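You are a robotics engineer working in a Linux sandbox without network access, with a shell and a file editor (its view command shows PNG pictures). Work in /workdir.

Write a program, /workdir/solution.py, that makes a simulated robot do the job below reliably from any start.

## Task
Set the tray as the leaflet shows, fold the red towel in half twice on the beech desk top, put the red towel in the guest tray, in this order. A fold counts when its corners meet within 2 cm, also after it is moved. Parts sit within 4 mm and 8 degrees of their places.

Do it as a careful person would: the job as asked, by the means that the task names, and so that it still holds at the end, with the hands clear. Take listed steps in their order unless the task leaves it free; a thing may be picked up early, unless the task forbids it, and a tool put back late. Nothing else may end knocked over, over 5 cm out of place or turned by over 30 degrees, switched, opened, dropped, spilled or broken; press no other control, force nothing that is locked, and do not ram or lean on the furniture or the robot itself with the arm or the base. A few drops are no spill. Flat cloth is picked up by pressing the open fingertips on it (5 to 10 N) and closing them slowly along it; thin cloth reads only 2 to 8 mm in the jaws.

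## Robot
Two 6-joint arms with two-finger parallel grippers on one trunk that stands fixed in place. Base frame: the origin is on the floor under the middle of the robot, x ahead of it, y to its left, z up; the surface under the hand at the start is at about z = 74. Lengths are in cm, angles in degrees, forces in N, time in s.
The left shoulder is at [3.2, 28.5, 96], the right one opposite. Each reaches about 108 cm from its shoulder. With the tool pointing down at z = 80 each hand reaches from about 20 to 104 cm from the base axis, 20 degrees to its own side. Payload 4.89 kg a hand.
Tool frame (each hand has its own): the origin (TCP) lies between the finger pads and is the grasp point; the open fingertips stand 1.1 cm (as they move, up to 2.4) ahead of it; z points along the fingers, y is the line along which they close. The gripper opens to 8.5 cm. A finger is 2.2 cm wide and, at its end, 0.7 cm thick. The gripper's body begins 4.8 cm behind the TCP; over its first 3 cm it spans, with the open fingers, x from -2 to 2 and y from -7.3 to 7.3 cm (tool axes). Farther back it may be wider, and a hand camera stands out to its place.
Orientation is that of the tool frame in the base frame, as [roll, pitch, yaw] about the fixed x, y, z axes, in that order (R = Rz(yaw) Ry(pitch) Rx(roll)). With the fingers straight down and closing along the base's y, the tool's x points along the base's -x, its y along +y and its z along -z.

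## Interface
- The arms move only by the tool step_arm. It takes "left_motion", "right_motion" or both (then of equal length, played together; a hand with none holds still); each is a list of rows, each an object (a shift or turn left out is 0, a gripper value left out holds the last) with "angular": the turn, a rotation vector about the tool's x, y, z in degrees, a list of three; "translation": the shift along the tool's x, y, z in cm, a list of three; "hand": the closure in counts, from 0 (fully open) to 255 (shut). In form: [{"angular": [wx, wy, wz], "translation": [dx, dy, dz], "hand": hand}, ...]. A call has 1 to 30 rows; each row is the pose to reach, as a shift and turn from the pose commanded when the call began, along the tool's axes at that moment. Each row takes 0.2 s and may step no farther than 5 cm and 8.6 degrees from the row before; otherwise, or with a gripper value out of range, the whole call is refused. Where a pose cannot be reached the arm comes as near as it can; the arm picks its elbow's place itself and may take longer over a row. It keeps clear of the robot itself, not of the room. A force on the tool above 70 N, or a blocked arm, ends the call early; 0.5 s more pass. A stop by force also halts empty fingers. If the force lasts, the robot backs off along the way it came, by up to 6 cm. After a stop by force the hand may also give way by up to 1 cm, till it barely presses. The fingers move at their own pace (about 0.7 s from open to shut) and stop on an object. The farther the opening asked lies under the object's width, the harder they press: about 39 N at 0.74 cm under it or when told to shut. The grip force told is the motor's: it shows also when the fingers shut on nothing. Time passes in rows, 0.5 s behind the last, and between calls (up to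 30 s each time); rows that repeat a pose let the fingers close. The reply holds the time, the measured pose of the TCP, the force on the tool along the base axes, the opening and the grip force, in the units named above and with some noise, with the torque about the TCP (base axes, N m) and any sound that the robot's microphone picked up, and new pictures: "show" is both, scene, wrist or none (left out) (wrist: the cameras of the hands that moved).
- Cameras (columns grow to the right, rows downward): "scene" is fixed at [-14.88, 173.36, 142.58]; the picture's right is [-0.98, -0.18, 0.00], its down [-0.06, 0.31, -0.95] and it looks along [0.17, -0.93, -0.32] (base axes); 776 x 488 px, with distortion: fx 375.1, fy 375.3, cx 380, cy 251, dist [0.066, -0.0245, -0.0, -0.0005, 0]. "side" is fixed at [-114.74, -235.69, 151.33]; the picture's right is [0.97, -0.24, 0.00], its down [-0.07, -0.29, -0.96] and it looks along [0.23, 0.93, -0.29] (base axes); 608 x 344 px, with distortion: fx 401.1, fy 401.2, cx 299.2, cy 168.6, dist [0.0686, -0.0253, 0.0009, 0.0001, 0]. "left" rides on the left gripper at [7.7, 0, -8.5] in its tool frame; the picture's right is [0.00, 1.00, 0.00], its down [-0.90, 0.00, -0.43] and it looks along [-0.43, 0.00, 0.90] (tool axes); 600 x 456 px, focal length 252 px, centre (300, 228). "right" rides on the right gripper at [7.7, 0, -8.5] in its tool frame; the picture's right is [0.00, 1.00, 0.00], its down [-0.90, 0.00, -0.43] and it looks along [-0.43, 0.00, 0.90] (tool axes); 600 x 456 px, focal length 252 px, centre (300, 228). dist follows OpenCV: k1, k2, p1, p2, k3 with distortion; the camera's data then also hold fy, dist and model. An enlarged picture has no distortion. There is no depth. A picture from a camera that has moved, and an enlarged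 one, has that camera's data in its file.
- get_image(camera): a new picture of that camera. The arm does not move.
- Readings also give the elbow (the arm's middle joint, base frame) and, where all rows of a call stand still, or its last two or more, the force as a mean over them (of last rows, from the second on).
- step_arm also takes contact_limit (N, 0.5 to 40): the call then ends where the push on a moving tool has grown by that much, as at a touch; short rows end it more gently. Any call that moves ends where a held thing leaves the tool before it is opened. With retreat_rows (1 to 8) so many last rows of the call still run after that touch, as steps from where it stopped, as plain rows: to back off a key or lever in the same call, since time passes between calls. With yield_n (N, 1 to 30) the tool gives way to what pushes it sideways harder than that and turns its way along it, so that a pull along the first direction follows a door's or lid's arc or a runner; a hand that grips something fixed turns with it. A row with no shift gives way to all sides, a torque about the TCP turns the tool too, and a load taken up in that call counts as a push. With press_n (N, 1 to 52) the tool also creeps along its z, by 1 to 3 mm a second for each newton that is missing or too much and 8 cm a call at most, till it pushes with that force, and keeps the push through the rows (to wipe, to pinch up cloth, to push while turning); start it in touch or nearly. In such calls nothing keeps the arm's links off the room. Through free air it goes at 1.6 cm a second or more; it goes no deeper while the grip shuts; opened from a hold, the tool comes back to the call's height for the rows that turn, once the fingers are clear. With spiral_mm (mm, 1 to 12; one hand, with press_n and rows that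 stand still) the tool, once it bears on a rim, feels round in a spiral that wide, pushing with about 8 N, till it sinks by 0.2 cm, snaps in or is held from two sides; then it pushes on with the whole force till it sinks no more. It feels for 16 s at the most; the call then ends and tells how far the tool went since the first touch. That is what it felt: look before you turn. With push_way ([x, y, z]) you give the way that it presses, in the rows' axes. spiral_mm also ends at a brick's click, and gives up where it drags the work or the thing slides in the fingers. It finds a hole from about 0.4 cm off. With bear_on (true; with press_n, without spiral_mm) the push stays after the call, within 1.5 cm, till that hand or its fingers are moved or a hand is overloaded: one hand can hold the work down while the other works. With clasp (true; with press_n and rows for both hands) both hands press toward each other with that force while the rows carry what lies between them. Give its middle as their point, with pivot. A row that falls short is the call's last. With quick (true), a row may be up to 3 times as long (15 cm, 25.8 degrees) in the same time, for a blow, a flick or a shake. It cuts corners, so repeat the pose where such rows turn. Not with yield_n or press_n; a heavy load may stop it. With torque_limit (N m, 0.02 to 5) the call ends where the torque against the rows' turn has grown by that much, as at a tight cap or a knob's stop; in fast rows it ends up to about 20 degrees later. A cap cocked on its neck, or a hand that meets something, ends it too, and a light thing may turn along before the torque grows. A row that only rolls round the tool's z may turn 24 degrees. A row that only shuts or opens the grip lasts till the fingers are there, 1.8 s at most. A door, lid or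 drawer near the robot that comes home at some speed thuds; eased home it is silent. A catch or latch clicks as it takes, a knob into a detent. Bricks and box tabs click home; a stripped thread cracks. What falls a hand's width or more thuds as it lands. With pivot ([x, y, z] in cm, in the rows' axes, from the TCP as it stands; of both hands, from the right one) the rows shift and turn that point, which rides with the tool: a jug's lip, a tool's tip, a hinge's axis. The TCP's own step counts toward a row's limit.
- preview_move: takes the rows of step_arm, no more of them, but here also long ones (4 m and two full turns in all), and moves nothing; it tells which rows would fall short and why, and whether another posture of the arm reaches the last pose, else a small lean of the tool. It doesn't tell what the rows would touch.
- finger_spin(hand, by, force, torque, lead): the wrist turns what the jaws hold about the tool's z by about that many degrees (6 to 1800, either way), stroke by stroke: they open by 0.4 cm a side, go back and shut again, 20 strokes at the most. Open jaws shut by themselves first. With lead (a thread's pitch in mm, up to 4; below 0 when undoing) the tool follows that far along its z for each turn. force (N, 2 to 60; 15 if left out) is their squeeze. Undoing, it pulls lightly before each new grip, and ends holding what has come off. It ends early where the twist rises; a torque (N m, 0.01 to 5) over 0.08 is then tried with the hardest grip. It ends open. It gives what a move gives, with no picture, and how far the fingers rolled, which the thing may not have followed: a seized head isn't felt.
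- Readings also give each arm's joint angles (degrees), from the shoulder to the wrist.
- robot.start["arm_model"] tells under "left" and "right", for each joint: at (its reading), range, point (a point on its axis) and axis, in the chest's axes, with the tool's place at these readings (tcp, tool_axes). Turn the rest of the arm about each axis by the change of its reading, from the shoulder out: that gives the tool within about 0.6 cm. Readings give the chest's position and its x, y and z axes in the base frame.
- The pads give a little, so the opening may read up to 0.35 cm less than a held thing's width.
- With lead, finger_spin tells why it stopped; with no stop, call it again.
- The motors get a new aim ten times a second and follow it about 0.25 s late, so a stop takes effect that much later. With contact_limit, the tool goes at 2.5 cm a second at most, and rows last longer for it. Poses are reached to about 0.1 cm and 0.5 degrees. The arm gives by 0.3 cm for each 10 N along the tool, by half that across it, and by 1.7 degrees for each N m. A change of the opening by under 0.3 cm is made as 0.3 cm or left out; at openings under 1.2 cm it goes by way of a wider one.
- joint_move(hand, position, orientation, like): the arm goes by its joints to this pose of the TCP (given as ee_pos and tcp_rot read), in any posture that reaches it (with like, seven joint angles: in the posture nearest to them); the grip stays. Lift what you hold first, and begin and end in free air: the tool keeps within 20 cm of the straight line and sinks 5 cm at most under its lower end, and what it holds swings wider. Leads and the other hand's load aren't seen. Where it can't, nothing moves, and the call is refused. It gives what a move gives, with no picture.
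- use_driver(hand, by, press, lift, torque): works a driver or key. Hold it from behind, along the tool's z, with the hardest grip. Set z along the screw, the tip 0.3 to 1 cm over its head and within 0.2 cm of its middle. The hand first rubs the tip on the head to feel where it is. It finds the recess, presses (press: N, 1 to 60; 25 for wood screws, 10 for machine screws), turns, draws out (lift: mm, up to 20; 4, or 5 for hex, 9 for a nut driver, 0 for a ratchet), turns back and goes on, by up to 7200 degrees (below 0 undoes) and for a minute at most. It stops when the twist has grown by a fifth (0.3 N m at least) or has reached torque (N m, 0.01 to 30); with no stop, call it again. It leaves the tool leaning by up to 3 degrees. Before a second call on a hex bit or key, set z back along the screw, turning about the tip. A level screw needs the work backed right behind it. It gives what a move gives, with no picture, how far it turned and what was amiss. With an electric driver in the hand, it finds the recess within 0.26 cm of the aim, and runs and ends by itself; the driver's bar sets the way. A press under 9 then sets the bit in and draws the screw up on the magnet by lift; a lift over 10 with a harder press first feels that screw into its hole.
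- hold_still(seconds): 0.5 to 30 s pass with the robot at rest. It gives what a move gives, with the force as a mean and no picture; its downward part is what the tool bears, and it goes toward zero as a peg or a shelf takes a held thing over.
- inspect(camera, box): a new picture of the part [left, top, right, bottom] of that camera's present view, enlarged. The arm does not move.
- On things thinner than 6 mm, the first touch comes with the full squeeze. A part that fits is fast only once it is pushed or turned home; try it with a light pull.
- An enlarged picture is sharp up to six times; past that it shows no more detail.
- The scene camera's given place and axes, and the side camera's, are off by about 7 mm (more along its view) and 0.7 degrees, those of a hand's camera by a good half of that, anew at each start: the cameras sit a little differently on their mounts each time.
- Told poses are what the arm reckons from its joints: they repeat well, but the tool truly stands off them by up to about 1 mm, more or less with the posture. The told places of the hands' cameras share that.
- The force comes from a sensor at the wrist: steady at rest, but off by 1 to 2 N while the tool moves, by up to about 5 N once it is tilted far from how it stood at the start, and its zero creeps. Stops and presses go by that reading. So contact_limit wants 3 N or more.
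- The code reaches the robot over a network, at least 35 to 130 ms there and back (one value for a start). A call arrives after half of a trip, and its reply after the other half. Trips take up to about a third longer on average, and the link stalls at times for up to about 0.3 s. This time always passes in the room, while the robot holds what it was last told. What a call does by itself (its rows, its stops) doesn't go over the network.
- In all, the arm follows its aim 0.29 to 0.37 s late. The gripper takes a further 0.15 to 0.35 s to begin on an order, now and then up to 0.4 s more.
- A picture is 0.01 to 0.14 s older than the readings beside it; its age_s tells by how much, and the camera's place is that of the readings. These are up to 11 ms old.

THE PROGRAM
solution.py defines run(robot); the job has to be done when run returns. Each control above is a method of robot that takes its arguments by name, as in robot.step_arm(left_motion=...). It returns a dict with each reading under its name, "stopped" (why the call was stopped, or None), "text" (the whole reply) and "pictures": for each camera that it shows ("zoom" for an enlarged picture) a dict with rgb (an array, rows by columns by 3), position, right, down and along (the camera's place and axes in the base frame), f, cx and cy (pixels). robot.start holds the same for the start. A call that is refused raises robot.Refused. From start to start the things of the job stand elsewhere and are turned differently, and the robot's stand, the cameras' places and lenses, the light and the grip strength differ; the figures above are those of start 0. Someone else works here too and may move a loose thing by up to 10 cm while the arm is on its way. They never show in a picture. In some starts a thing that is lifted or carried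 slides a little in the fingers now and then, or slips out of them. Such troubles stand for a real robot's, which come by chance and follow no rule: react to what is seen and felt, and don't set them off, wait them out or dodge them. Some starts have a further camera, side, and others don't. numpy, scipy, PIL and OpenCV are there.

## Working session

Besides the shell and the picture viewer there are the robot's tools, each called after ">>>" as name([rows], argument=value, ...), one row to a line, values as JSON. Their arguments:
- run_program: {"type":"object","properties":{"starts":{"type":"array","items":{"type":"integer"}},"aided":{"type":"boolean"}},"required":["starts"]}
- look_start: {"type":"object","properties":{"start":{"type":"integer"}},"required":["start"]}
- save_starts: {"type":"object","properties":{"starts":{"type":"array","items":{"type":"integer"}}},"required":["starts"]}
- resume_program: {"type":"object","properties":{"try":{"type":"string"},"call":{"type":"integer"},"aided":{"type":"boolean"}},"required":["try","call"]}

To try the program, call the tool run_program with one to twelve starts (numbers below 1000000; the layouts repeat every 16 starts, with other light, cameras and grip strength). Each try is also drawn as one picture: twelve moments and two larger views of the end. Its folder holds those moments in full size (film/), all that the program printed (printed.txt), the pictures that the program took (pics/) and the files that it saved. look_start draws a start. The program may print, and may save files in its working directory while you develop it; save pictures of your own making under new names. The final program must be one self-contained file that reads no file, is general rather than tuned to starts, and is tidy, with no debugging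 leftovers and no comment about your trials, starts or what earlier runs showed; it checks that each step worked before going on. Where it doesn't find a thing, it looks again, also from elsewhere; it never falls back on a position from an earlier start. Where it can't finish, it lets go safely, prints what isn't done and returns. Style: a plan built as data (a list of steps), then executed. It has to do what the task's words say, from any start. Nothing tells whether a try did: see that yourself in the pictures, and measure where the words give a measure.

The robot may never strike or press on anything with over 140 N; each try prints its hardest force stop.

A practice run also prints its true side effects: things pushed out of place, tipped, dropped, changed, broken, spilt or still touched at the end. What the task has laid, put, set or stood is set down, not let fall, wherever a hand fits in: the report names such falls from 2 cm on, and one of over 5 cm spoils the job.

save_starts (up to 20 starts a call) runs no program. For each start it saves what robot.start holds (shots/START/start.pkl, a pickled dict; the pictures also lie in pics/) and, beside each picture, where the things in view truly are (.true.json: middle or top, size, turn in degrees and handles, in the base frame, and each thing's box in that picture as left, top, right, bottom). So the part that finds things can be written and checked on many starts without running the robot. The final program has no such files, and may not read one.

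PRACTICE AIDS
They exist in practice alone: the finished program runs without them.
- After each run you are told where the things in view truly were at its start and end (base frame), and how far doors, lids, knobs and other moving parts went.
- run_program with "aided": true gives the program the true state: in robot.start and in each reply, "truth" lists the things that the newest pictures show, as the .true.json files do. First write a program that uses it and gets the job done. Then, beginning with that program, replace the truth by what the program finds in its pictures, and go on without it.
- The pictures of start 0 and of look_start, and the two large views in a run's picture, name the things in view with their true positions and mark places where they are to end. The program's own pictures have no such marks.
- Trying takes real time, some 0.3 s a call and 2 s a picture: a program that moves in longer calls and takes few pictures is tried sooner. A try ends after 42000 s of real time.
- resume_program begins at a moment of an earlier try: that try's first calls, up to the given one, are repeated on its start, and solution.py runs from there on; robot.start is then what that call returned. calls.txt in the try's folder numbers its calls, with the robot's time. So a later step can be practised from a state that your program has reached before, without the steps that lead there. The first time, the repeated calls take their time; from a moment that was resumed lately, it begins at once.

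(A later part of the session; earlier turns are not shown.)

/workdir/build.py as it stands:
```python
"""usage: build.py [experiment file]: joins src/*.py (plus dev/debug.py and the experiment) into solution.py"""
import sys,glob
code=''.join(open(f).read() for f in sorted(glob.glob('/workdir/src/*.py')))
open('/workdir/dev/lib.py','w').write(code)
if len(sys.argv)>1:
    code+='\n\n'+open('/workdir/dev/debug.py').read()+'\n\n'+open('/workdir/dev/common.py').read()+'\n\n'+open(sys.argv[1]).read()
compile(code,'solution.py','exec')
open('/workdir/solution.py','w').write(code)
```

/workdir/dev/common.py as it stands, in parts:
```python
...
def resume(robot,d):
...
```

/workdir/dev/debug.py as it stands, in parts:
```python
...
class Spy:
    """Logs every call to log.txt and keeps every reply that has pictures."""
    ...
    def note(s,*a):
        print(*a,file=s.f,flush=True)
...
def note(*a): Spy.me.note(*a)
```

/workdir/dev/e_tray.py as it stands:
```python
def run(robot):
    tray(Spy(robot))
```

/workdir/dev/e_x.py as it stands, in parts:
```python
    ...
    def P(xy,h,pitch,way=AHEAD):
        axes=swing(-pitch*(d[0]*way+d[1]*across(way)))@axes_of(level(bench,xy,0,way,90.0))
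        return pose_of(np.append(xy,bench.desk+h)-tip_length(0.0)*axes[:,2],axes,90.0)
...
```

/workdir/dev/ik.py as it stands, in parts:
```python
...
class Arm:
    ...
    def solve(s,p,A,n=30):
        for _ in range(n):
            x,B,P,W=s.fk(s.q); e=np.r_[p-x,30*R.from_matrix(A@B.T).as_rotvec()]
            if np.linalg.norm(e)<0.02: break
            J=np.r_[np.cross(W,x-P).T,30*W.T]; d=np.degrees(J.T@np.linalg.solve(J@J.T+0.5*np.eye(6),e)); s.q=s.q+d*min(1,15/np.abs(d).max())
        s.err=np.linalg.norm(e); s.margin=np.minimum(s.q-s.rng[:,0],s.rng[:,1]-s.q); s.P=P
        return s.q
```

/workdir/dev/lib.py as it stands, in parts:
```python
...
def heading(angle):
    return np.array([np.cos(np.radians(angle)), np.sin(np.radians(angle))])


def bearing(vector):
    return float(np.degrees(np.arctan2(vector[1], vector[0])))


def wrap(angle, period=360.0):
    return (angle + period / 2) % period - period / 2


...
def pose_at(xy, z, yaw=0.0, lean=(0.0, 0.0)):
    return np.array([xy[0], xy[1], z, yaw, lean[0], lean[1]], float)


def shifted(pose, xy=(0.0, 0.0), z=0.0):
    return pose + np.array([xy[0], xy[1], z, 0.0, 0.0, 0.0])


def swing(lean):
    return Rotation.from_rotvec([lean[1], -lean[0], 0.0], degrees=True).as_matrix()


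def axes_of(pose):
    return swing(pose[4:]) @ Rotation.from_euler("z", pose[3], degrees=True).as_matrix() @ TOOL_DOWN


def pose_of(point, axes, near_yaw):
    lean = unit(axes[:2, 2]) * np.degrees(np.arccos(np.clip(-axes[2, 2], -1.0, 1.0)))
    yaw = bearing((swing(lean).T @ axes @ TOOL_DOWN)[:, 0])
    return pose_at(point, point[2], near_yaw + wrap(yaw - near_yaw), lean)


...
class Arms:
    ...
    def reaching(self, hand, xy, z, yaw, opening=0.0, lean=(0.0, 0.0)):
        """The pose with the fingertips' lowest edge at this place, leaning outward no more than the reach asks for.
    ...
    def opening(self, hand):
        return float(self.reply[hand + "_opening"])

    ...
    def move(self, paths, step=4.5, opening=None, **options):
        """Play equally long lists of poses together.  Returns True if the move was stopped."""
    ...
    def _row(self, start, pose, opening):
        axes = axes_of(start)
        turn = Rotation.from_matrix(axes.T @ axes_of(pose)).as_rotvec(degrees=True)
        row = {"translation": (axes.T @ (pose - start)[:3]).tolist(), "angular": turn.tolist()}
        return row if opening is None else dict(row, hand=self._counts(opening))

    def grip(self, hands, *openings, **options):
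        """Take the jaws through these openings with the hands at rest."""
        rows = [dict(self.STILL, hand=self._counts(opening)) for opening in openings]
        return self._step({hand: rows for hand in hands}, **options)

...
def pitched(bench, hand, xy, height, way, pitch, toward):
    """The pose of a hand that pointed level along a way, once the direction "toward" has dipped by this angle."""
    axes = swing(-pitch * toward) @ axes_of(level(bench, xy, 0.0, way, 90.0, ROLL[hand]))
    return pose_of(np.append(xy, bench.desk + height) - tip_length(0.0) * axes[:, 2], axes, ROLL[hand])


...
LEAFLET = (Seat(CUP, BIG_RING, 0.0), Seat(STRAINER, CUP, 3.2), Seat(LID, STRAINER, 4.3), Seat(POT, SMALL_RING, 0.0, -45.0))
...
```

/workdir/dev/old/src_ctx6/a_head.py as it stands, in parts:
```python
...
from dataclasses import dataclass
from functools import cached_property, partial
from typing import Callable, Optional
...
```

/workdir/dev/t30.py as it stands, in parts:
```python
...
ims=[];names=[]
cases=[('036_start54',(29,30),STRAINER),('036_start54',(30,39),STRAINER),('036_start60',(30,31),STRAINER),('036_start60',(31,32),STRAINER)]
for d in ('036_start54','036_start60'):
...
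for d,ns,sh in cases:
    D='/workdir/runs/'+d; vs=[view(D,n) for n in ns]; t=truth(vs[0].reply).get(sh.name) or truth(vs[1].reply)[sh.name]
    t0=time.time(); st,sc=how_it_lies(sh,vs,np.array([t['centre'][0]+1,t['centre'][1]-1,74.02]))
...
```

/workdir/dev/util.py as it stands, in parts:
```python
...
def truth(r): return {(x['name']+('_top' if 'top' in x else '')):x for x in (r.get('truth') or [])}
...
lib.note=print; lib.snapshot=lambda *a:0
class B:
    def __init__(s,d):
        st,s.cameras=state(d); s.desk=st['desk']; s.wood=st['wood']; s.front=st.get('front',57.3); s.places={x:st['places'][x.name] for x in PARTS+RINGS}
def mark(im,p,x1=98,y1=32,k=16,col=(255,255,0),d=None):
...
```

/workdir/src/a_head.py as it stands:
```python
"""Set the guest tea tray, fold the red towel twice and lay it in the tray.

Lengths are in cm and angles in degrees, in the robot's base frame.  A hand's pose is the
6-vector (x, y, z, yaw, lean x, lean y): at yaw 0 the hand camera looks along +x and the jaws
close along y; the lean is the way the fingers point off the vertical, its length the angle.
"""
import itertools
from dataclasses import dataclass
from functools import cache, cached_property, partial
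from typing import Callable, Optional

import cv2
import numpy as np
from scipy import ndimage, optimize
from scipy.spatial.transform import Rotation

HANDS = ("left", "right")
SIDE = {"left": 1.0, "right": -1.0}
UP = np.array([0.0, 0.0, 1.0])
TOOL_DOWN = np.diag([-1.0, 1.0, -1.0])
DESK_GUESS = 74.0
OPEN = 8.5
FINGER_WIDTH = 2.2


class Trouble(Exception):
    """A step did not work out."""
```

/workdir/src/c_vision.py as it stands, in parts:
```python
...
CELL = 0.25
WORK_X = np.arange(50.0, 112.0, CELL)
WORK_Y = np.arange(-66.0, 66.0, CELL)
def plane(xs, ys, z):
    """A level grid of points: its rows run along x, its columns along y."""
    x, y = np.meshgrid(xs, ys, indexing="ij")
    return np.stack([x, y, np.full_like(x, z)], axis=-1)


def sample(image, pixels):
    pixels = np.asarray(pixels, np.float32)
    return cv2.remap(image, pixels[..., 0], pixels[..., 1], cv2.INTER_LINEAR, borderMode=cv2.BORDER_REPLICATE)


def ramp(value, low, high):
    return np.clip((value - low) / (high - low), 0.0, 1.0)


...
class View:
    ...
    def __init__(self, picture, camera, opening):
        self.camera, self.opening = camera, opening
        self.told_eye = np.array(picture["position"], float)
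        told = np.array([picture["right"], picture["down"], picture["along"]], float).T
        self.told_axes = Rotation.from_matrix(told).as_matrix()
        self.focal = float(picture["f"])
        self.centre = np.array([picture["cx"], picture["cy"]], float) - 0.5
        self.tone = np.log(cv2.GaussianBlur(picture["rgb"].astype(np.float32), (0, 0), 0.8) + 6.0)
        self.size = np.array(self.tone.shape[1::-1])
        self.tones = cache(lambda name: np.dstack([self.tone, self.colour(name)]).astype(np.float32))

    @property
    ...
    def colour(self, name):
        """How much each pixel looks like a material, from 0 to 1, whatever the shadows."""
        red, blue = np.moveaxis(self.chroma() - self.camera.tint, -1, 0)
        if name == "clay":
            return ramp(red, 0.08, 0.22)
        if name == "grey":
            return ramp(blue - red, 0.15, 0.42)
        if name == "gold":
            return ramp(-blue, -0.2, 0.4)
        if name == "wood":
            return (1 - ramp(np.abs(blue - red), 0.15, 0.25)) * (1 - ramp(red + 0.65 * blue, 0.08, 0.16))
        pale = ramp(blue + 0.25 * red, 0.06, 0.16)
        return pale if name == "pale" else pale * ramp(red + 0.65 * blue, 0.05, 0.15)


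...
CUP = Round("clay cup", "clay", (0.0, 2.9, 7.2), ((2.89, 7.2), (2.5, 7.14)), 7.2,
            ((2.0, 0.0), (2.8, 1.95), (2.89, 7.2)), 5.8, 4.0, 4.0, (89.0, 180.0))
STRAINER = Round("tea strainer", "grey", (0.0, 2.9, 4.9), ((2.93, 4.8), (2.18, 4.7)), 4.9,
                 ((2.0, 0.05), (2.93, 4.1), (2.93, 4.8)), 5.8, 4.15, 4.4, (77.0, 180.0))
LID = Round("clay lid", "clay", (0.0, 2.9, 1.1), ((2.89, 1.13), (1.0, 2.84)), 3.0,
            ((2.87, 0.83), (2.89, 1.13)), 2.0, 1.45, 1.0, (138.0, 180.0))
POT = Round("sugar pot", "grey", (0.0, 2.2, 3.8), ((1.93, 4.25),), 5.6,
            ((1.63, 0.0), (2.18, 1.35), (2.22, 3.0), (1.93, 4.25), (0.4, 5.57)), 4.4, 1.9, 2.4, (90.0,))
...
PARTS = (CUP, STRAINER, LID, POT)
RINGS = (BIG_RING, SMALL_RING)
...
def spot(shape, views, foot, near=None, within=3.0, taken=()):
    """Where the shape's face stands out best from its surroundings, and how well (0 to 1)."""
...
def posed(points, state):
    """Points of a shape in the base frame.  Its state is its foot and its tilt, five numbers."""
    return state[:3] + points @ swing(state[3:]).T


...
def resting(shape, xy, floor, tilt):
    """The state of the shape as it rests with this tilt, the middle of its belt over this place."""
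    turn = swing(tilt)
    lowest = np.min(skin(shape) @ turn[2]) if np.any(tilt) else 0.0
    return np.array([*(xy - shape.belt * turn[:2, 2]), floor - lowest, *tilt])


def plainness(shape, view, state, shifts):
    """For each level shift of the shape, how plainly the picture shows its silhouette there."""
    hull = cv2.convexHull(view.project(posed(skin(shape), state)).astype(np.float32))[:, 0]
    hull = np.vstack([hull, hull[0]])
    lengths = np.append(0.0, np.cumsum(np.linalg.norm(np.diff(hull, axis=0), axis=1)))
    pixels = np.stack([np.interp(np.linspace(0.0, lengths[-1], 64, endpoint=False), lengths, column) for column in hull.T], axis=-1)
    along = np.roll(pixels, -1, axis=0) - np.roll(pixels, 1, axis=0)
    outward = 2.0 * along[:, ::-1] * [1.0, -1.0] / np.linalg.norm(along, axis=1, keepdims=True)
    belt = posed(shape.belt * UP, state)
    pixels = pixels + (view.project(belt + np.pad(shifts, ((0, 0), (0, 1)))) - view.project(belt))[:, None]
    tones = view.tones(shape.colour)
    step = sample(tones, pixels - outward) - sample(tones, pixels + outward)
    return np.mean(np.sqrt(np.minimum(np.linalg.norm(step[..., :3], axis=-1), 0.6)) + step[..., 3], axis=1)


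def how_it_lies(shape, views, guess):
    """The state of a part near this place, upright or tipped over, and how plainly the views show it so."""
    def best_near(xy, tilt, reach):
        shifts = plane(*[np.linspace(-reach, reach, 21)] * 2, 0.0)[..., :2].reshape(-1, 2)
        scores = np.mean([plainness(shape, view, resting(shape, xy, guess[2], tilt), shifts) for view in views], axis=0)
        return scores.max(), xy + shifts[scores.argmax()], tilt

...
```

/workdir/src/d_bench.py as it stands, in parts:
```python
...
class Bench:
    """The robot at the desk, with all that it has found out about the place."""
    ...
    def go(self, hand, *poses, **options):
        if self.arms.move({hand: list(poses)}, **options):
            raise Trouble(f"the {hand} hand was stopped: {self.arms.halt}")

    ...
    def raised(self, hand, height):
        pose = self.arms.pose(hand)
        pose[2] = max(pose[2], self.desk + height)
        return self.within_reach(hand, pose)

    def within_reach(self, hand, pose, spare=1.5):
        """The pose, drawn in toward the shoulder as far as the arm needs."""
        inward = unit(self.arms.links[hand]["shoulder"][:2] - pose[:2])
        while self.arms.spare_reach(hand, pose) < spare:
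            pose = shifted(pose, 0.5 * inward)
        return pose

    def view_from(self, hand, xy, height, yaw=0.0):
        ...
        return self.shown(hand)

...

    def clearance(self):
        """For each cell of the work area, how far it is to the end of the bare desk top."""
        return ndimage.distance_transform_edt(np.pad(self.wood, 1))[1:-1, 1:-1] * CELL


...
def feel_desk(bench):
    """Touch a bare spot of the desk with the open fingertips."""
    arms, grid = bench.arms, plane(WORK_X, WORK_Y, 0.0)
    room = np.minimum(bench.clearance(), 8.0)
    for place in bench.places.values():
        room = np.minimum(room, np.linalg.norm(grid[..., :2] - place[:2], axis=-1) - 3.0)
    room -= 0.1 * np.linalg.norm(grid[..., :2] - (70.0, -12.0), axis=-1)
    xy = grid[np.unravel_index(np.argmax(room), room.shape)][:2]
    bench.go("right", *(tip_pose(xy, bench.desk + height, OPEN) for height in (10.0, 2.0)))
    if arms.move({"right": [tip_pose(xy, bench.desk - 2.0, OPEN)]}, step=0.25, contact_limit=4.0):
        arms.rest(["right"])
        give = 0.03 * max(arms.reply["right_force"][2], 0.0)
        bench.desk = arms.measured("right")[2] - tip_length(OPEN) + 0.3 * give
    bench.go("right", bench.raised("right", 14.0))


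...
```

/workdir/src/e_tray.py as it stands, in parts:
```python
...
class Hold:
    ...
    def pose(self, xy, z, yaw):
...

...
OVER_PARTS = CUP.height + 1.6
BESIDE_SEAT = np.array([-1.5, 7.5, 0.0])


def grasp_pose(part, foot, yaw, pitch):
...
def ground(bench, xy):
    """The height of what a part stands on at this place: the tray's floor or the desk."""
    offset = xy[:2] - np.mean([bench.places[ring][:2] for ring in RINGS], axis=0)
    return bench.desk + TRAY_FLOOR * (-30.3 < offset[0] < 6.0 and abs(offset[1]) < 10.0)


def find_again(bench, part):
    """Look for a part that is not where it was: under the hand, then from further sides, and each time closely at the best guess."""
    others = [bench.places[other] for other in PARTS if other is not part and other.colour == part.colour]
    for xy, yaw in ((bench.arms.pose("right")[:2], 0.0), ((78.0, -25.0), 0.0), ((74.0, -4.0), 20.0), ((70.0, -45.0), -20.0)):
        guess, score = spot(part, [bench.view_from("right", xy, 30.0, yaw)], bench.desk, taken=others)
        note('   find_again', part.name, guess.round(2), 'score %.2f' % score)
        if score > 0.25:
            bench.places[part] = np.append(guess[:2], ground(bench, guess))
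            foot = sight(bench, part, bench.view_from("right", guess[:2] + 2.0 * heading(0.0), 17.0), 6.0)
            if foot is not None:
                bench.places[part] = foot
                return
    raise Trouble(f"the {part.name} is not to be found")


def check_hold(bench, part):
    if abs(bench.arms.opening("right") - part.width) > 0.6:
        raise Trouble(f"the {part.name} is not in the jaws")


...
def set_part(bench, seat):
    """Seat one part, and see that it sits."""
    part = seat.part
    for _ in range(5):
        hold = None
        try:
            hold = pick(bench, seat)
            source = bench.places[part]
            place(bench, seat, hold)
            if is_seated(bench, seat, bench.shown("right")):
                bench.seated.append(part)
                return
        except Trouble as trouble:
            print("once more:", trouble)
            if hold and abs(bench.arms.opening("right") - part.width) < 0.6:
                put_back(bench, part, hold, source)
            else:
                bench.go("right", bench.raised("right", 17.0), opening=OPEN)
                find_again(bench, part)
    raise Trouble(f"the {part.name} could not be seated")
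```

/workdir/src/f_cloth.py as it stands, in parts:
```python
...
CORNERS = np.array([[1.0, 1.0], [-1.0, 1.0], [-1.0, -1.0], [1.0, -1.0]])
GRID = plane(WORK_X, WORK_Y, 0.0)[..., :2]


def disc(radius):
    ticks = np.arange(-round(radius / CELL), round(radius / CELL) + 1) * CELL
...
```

View /workdir/view/a.png

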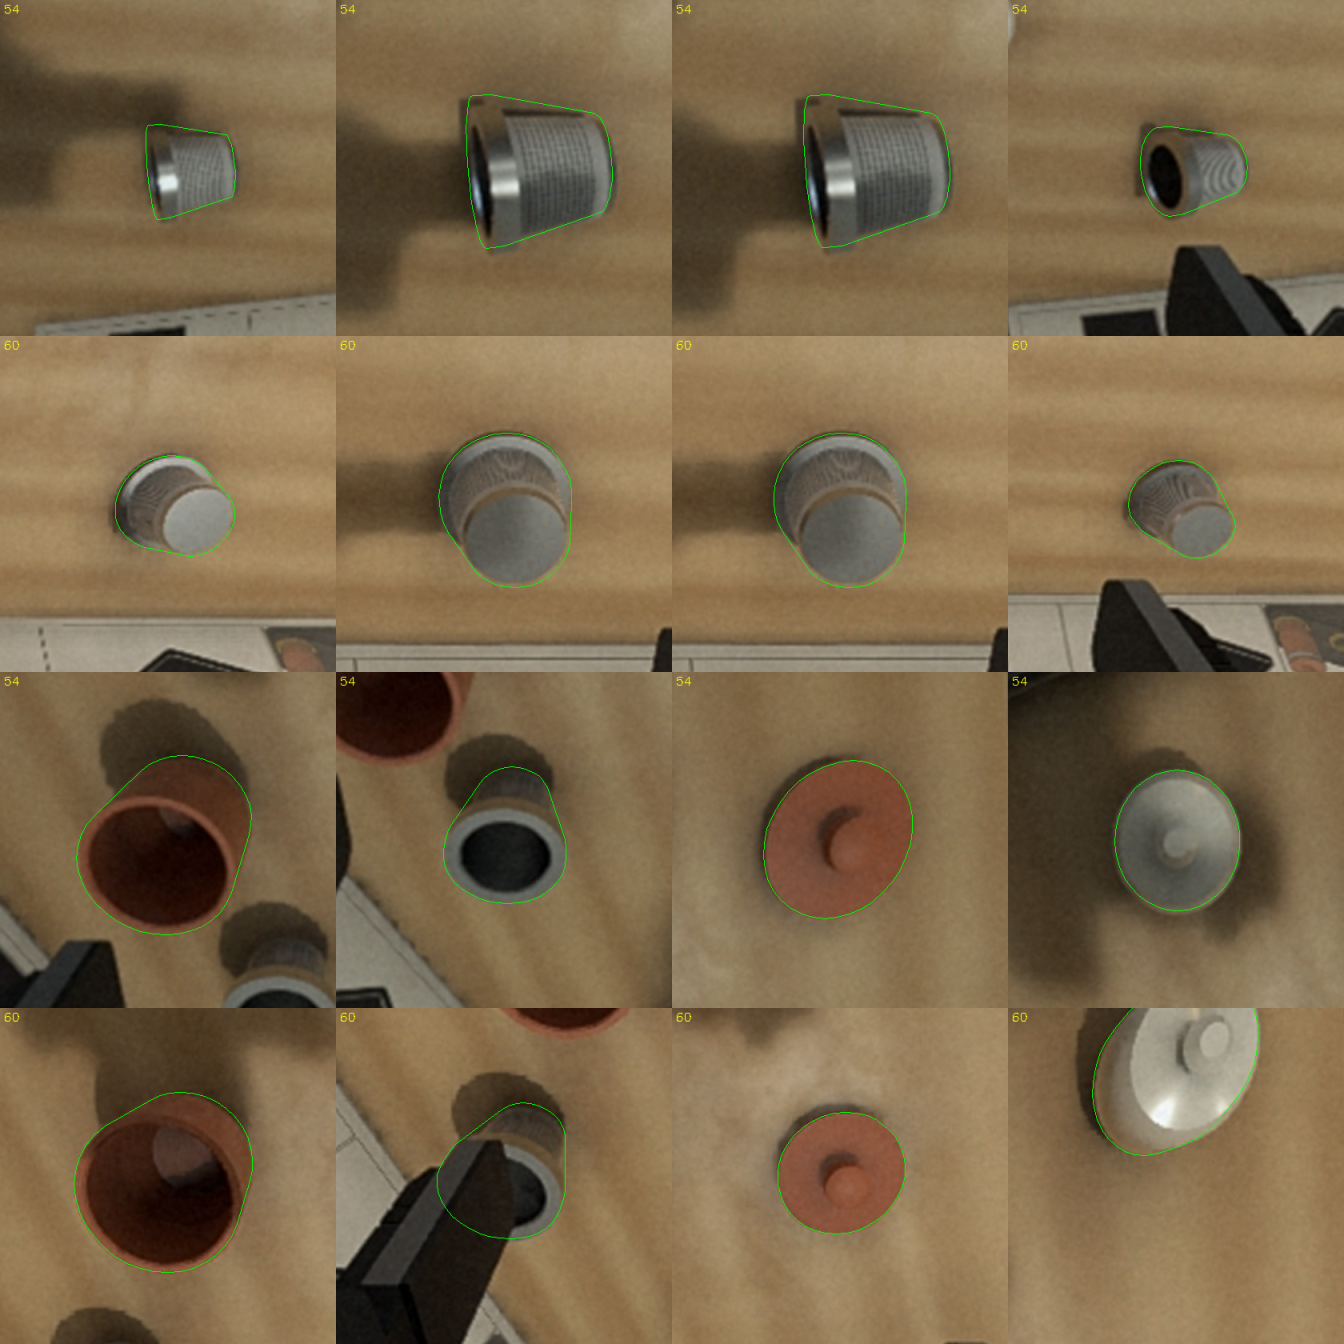

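```bash
cd /workdir && python - <<'E'
p='/workdir/src/c_vision.py'; s=open(p).read()
s=s.replace('''        self.tones = cache(lambda name: np.dstack([self.tone, self.colour(name)]).astype(np.float32))
''','')
s=s.replace('''        if name == "gold":
''','''        if name == "light":
            return ramp(self.tone[..., 1] - np.percentile(self.tone[..., 1], 75), -0.9, -0.4)
        if name == "gold":
''')
s=s.replace('''def plainness(shape, view, state, shifts):
    """For each level shift of the shape, how plainly the picture shows its silhouette there."""''','''def plainness(shape, view, image, state, shifts):
    """For each level shift of the shape, how plainly its silhouette shows in the view's image of tone and colour."""''')
s=s.replace('''    tones = view.tones(shape.colour)
    step = sample(tones, pixels - outward) - sample(tones, pixels + outward)
''','''    step = sample(image, pixels - outward) - sample(image, pixels + outward)
''')
s=s.replace('''    def best_near(xy, tilt, reach):
        shifts = plane(*[np.linspace(-reach, reach, 21)] * 2, 0.0)[..., :2].reshape(-1, 2)
        scores = np.mean([plainness(shape, view, resting(shape, xy, guess[2], tilt), shifts) for view in views], axis=0)
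''','''    images = {view: np.dstack([view.tone, view.colour(shape.colour)]).astype(np.float32) for view in views}

    def best_near(xy, tilt, reach):
        shifts, state = plane(*[np.linspace(-reach, reach, 21)] * 2, 0.0)[..., :2].reshape(-1, 2), resting(shape, xy, guess[2], tilt)
        scores = np.mean([plainness(shape, view, image, state, shifts) for view, image in images.items()], axis=0)
''')
open(p,'w').write(s)
p='/workdir/src/a_head.py'; s=open(p).read()
s=s.replace('import cache, cached_property, partial','import cached_property, partial').replace('import dataclass','import dataclass, replace'); open(p,'w').write(s)

p='/workdir/src/d_bench.py'; s=open(p).read()
s=s.replace('''    def clearance(self):
        """For each cell of the work area, how far it is to the end of the bare desk top."""
        return ndimage.distance_transform_edt(np.pad(self.wood, 1))[1:-1, 1:-1] * CELL
''','''    def bare_spot(self, near, margin=0.0, but=None):
        """A place near this one with bare desk top all round it, and a further margin to the parts (but one)."""
        room = np.minimum(ndimage.distance_transform_edt(np.pad(self.wood, 1))[1:-1, 1:-1] * CELL, 8.0)
        for shape, place in self.places.items():
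            if shape is not but:
                room = np.minimum(room, np.linalg.norm(GRID - place[:2], axis=-1) - 3.0 - margin)
        room -= 0.1 * np.linalg.norm(GRID - near, axis=-1)
        return GRID[np.unravel_index(np.argmax(room), room.shape)]
''')
s=s.replace('''    arms, grid = bench.arms, plane(WORK_X, WORK_Y, 0.0)
    room = np.minimum(bench.clearance(), 8.0)
    for place in bench.places.values():
        room = np.minimum(room, np.linalg.norm(grid[..., :2] - place[:2], axis=-1) - 3.0)
    room -= 0.1 * np.linalg.norm(grid[..., :2] - (70.0, -12.0), axis=-1)
    xy = grid[np.unravel_index(np.argmax(room), room.shape)][:2]
''','''    arms, xy = bench.arms, bench.bare_spot((70.0, -12.0))
''')
open(p,'w').write(s)

p='/workdir/src/f_cloth.py'; s=open(p).read()
s=s.replace('GRID = plane(WORK_X, WORK_Y, 0.0)[..., :2]\n',''); open(p,'w').write(s)
p='/workdir/src/c_vision.py'; s=open(p).read()
s=s.replace('''def sample(image, pixels):''','''GRID = plane(WORK_X, WORK_Y, 0.0)[..., :2]


def sample(image, pixels):'''); open(p,'w').write(s)

p='/workdir/src/e_tray.py'; s=open(p).read()
a=s.index('def find_again'); b=s.index('def check_hold')
s=s[:a]+'''def search(bench, part):
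    """The state of a part that is not where it was.  Look under the hand, then from further sides, and closely at each guess."""
    others = [bench.places[other] for other in PARTS + RINGS if other is not part]
    for xy, yaw in ((bench.arms.pose("right")[:2], 0.0), ((78.0, -25.0), 0.0), ((74.0, -4.0), 20.0), ((70.0, -45.0), -20.0)):
        view = bench.view_from("right", xy, 30.0, yaw)
        for shape in (part, replace(part, colour="light")):
            guess, score = spot(shape, [view], bench.desk, taken=others)
            note('   search', part.name, shape.colour, guess.round(2), 'score %.2f' % score)
            if score > 0.25:
                views = [bench.view_from("right", guess[:2] + (3.0, aside), 19.0) for aside in (-8.0, 8.0)]
                state, score = how_it_lies(shape, views, np.append(guess[:2], ground(bench, guess)))
                note('   lies', state.round(2), 'score %.2f' % score)
                if score > 0.75:
                    return state
    raise Trouble(f"the {part.name} is not to be found")


def tip_up(bench, part, state):
    """Take a part that has tipped over across its axis, and set it down on free desk top with the hand pitched.

    That stands it up from its side, or lays it on its side from its head.  Where the hand camera would
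    be in the way of this, the part is only turned round.
    """
    arms, belt, width = bench.arms, posed(part.belt * UP, state), 2 * part.face[1]
    yaw = bearing(state[3:])
    if abs(yaw) > (110.0 if belt[0] > bench.front + 20.0 else 160.0):
        yaw = wrap(yaw + 180.0)
    ahead, tilt = heading(yaw), state[3:] @ heading(yaw)
    grasp = arms.reaching("right", belt[:2] + 0.2 * ahead, max(belt[2] - 1.2, ground(bench, belt) + 0.15), yaw, width, 10.0 * ahead)
    above = bench.within_reach("right", shifted(grasp, z=OVER_PARTS + 2.0))
    bench.go("right", bench.raised("right", 16.0), above, shifted(grasp, z=5.5), opening=min(width + 3.0, OPEN), show="wrist")
    arms.move({"right": [grasp]}, contact_limit=6.0, show="wrist")
    arms.grip(["right"], width + 0.5, width - 0.8)
    if abs(arms.opening("right") - width) > 0.6:
        raise Trouble(f"the {part.name} is not in the jaws")
    pitch, grasp = np.clip(tilt, 0.0, 74.0 + grasp[4:] @ ahead), arms.pose("right")
    turn = Rotation.from_euler("z", FACING - yaw, degrees=True).as_matrix() @ swing(-pitch * ahead)
    goal = resting(part, bench.bare_spot((bench.front + 8.0, -3.0), 2.0, part), bench.desk, (tilt - pitch) * heading(FACING))
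    down = pose_of(goal[:3] + turn @ (grasp[:3] - state[:3]), turn @ axes_of(grasp), FACING)
    note('   tip_up', grasp.round(1), down.round(1))
    bench.go("right", above, pose_at(down, above[2], FACING), shifted(down, z=6.0), shifted(down, z=1.0), step=3.0, show="wrist")
    arms.move({"right": [shifted(down, z=-1.0)]}, step=0.25, contact_limit=3.5, show="wrist")
    arms.grip(["right"], width + 0.4, width + 1.8)
    back = shifted(arms.pose("right"), -4.0 * axes_of(down)[:2, 2], 4.0)
    bench.go("right", back, shifted(back, z=12.0), pose_at(down, bench.desk + 24.0), step=3.0)


def find_again(bench, part):
    """Find a part that is not where it was, and stand it up if it has tipped over."""
    for _ in range(5):
        bench.go("right", bench.raised("right", 17.0), opening=OPEN)
        state = search(bench, part)
        bench.places[part] = state[:3]
        if not np.any(state[3:]):
            return
        tip_up(bench, part, state)
    raise Trouble(f"the {part.name} does not stay upright")


'''+s[b:]
s=s.replace('''                bench.go("right", bench.raised("right", 17.0), opening=OPEN)
                find_again''','''                find_again''')
s=s.replace('''BESIDE_SEAT = np.array([-1.5, 7.5, 0.0])
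''','''BESIDE_SEAT = np.array([-1.5, 7.5, 0.0])
FACING = 135.0  # the yaw at which a hand, pitched nearly level, has its body off the desk's front edge
''')
open(p,'w').write(s)
E
cat > dev/e_tip.py <<'E'
def run(robot):
    robot=Spy(robot); T=truth(robot.start); S=os.getcwd().split('start')[-1]
    bench=resume(robot,'/workdir/runs/036_start'+S); bench.seated=[CUP]; bench.places[LID]=bench.places[LID]
    try:
        find_again(bench,STRAINER)
        for seat in LEAFLET[1:]: set_part(bench,seat)
        note('done')
    except Trouble as t: note('TROUBLE',t)
E
python build.py dev/e_tip.py; cd dev; python - <<'E'
from util import *
from ik import Arm
for d in ('036_start54','036_start60'):
    b=B('/workdir/runs/'+d); print(d,b.front,{k.name:v.round(1).tolist() for k,v in b.places.items()})
    print(Bench.bare_spot(b,(b.front+8,-3.),2.,STRAINER))
a=Arm('right')
for p in [pose_at((89,-8),79,90,(0,10)),pose_at((77,-5),88,110),pose_at((66,-3),88,135)]+[pose_at((66,-3),z,135,-l*heading(135)) for z,l in((88,20),(86,40),(84,60),(78,74))]+[pose_at((66,-3),78,160),pose_at((66,-3),78,0),pose_at((66,-3),78,-100),pose_at((66,-3),78,-160)]:
    print(p,a.solve(p[:3],axes_of(p),100).round(),round(a.err,2),a.P[3:].round().tolist())
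# plainness of empty places
D='/workdir/runs/036_start60'; vs=[view(D,n) for n in (30,32)]
for g in ((80,-20),(75,-38),(88,-28),(93,-15),(72,-11),(92,-36)):
    print(g,[round(how_it_lies(sh,vs,np.array([*g,74.]))[1],2) for sh in (STRAINER,replace(STRAINER,colour='light'),POT,CUP)])
print(spot(replace(STRAINER,colour='light'),[vs[1]],74.),spot(replace(STRAINER,colour='light'),[vs[1]],74.,taken=[B(D).places[x] for x in (CUP,LID,POT)+RINGS]))
E
```

```text
036_start54 62.25 {'clay cup': [97.1, -45.2, 74.5], 'tea strainer': [89.3, -4.9, 74.0], 'clay lid': [69.2, -18.1, 74.0], 'sugar pot': [79.2, -23.7, 74.0], 'large ring': [97.1, -45.1, 74.5], 'small ring': [97.1, -35.7, 74.5]}
[70.25 -3.  ]
036_start60 57.5 {'clay cup': [92.1, -44.9, 74.5], 'tea strainer': [90.8, -7.4, 74.0], 'clay lid': [72.1, -10.8, 74.0], 'sugar pot': [64.1, -23.5, 74.0], 'large ring': [92.1, -45.0, 74.5], 'small ring': [92.1, -35.5, 74.5]}
[64.  -0.5]
[89. -8. 79. 90.  0. 10.] [ 11.  67.  37. 106.  80. -79.] 0.0 [[82.0, -27.0, 103.0], [79.0, -14.0, 103.0], [89.0, -10.0, 93.0]]
[ 77.  -5.  88. 110.   0.   0.] [ 18.  48.  60. 108.  90. -92.] 0.01 [[71.0, -20.0, 112.0], [67.0, -8.0, 112.0], [77.0, -5.0, 102.0]]
[ 66.  -3.  88. 135.   0.   0.] [  22.   37.   80.  117.   90. -113.] 0.0 [[62.0, -19.0, 112.0], [57.0, -7.0, 112.0], [66.0, -3.0, 102.0]]
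[ 66.    -3.    88.   135.    14.14 -14.14] [  29.   37.   84.  127.  109. -107.] 0.0 [[58.0, -13.0, 110.0], [51.0, -2.0, 110.0], [63.0, 0.0, 101.0]]
[ 66.    -3.    86.   135.    28.28 -28.28] [  35.   42.   87.  138.  129. -104.] 0.0 [[54.0, -8.0, 103.0], [47.0, 2.0, 103.0], [60.0, 3.0, 97.0]]
[ 66.    -3.    84.   135.    42.43 -42.43] [  39.   50.   87.  148.  149. -102.] 0.0 [[52.0, -4.0, 94.0], [44.0, 6.0, 94.0], [57.0, 6.0, 91.0]]
[ 66.    -3.    78.   135.    52.33 -52.33] [  41.   63.   83.  161.  163. -105.] 0.0 [[51.0, -2.0, 82.0], [42.0, 7.0, 82.0], [56.0, 7.0, 82.0]]
[ 66.  -3.  78. 160.   0.   0.] [  22.   44.   84.  128.   90. -138.] 0.02 [[62.0, -19.0, 102.0], [57.0, -7.0, 102.0], [66.0, -3.0, 92.0]]
[66. -3. 78.  0.  0.  0.] [ 22.  44.  84. 128.  90.  22.] 0.0 [[62.0, -19.0, 102.0], [57.0, -7.0, 102.0], [66.0, -3.0, 92.0]]
[  66.   -3.   78. -100.    0.    0.] [ 22.  44.  84. 128.  90. 122.] 0.0 [[62.0, -19.0, 102.0], [57.0, -7.0, 102.0], [66.0, -3.0, 92.0]]
[  66.   -3.   78. -160.    0.    0.] [ 22.  44.  84. 128.  90. 182.] 0.01 [[62.0, -19.0, 102.0], [57.0, -7.0, 102.0], [66.0, -3.0, 92.0]]
(80, -20) [0.27, 0.31, 0.25, 0.24]
(75, -38) [0.6, 0.45, 0.36, 0.38]
(88, -28) [0.79, 0.72, 0.7, 0.55]
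(93, -15) [0.39, 0.59, 0.41, 0.36]
(72, -11) [0.57, 0.55, 0.52, 0.8]
(92, -36) [0.86, 0.92, 0.91, 0.67]
(array([ 98.  , -59.25,  74.  ]), 0.4125679135322571) (array([ 98.  , -59.25,  74.  ]), 0.4125679135322571)
```

```bash
cd /workdir && python - <<'E'
p='/workdir/src/e_tray.py'; s=open(p).read()
s=s.replace('''    yaw = bearing(state[3:])
    if abs(yaw) > (110.0 if belt[0] > bench.front + 20.0 else 160.0):
        yaw = wrap(yaw + 180.0)
''','''    outward = bearing(belt - arms.links["right"]["shoulder"])
    twist = wrap(bearing(state[3:]) - outward)
    yaw = outward + (twist if abs(twist) < (100.0 if belt[0] > bench.front + 20.0 else 160.0) else wrap(twist + 180.0))
''')
s=s.replace('FACING = 135.0','FACING = 150.0')
s=s.replace('''        for shape in (part, replace(part, colour="light")):
            guess, score = spot(shape, [view], bench.desk, taken=others)
''','''        for shape, near in ((part, None), (replace(part, colour="light"), tray)):
            guess, score = spot(shape, [view], bench.desk, near, 17.0, others)
''')
s=s.replace('''    others = [bench.places[other] for other in PARTS + RINGS if other is not part]
''','''    others, tray = [bench.places[other] for other in PARTS if other is not part], bench.rings() - (12.0, 0.0)
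''')
s=s.replace('if score > 0.75:','if score > 0.9:')
s=s.replace('np.mean([bench.places[ring][:2] for ring in RINGS], axis=0)','bench.rings()')
open(p,'w').write(s)
for f in ('f_cloth','g_towel'):
    p='/workdir/src/%s.py'%f; s=open(p).read()
    s=s.replace('np.mean([bench.places[ring][:2] for ring in RINGS], axis=0)','bench.rings()'); open(p,'w').write(s)
p='/workdir/src/d_bench.py'; s=open(p).read()
s=s.replace('''    def bare_spot(self''','''    def rings(self):
        """The point between the tray's two rings."""
        return np.mean([self.places[ring][:2] for ring in RINGS], axis=0)

    def bare_spot(self''')
open(p,'w').write(s)
p='/workdir/dev/util.py'; s=open(p).read()
s=s.replace('class B:\n','class B:\n    rings=Bench.rings\n'); open(p,'w').write(s)
E
python build.py dev/e_tip.py; grep -n "rings()" src/*
```

```text
src/e_tray.py:79:    offset = xy[:2] - bench.rings()
src/e_tray.py:85:    others, tray = [bench.places[other] for other in PARTS if other is not part], bench.rings() - (12.0, 0.0)
src/f_cloth.py:49:        pixels, rings = view.project(grid), bench.rings()
src/g_towel.py:496:    guess = bench.rings() - 18.1 * AHEAD
```

>>> resume_program(try="036_start54", call=29, aided=true)

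```text
start 54: the program ran to its end; ended at 104 s after 11 calls; force stops 0; side effects: none; picture: runs/037_start54/film.png
truly, at the start (base frame, cm): clay cup middle [89.5, -15.3, 77.6], turned 175.0 degrees; tea strainer middle [89.2, -4.9, 76.4], turned 32.0 degrees; clay lid middle [69.2, -18.0, 75.5], turned -125.0 degrees; sugar pot middle [79.1, -23.5, 76.8], turned -153.0 degrees; red towel middle [81.5, 23.8, 75.7], its own corners [[74.1, 16.3, 74.1], [84.9, 15.6, 74.1], [86.3, 40.2, 74.1], [69.9, 29.2, 74.1]], 37% lying open; beech desk top top [92.8, -6.0, 74.0], turned -90.0 degrees; guest tray top [79.0, -40.5, 74.5], turned -90.0 degrees; guest tray middle [84.6, -40.5, 75.0], turned -90.0 degrees
truly, at the end (base frame, cm): clay cup middle [97.1, -45.1, 78.1], turned -155.0 degrees; tea strainer middle [70.4, -3.0, 76.4], turned 95.0 degrees; clay lid middle [69.2, -18.0, 75.5], turned -125.0 degrees; sugar pot middle [79.1, -23.5, 76.8], turned -153.0 degrees; red towel middle [81.5, 23.8, 75.7], its own corners [[74.1, 16.3, 74.1], [84.9, 15.6, 74.1], [86.3, 40.2, 74.1], [69.9, 29.2, 74.1]], 37% lying open; beech desk top top [92.8, -6.0, 74.0], turned -90.0 degrees; guest tray top [79.0, -40.5, 74.5], turned -90.0 degrees; guest tray leaflet middle [109.4, 1.2, 87.3], turned -83.0 degrees; guest tray middle [84.6, -40.5, 75.0], turned -90.0 degrees
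```

>>> resume_program(try="036_start60", call=30, aided=true)

```text
start 60: the program ran to its end; ended at 102 s after 9 calls; force stops 0; side effects: gt strainer is still touched; picture: runs/038_start60/film.png
truly, at the start (base frame, cm): clay cup middle [82.0, -17.1, 77.6], turned -37.0 degrees; tea strainer middle [90.6, -7.4, 76.4], turned -94.0 degrees; clay lid middle [72.0, -10.8, 75.5], turned 74.0 degrees; sugar pot middle [64.0, -23.6, 76.8], turned -155.0 degrees; red towel middle [78.2, 21.3, 76.1], its own corners [[72.0, 18.8, 74.1], [78.0, 11.3, 74.1], [82.8, 35.0, 74.1], [69.2, 23.8, 74.1]], 29% lying open; beech desk top top [87.8, -6.0, 74.0], turned -90.0 degrees; guest tray top [74.0, -40.5, 74.5], turned -90.0 degrees; guest tray middle [79.6, -40.5, 75.0], turned -90.0 degrees
truly, at the end (base frame, cm): clay cup middle [92.1, -44.9, 78.1], turned -37.0 degrees; tea strainer middle [62.2, 0.6, 83.7], turned -116.0 degrees; clay lid middle [72.0, -10.8, 75.5], turned 74.0 degrees; sugar pot middle [64.0, -23.6, 76.8], turned -155.0 degrees; red towel middle [78.2, 21.3, 76.1], its own corners [[72.0, 18.8, 74.1], [78.0, 11.3, 74.1], [82.8, 35.0, 74.1], [69.2, 23.8, 74.1]], 29% lying open; beech desk top top [87.8, -6.0, 74.0], turned -90.0 degrees; guest tray top [74.0, -40.5, 74.5], turned -90.0 degrees
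```

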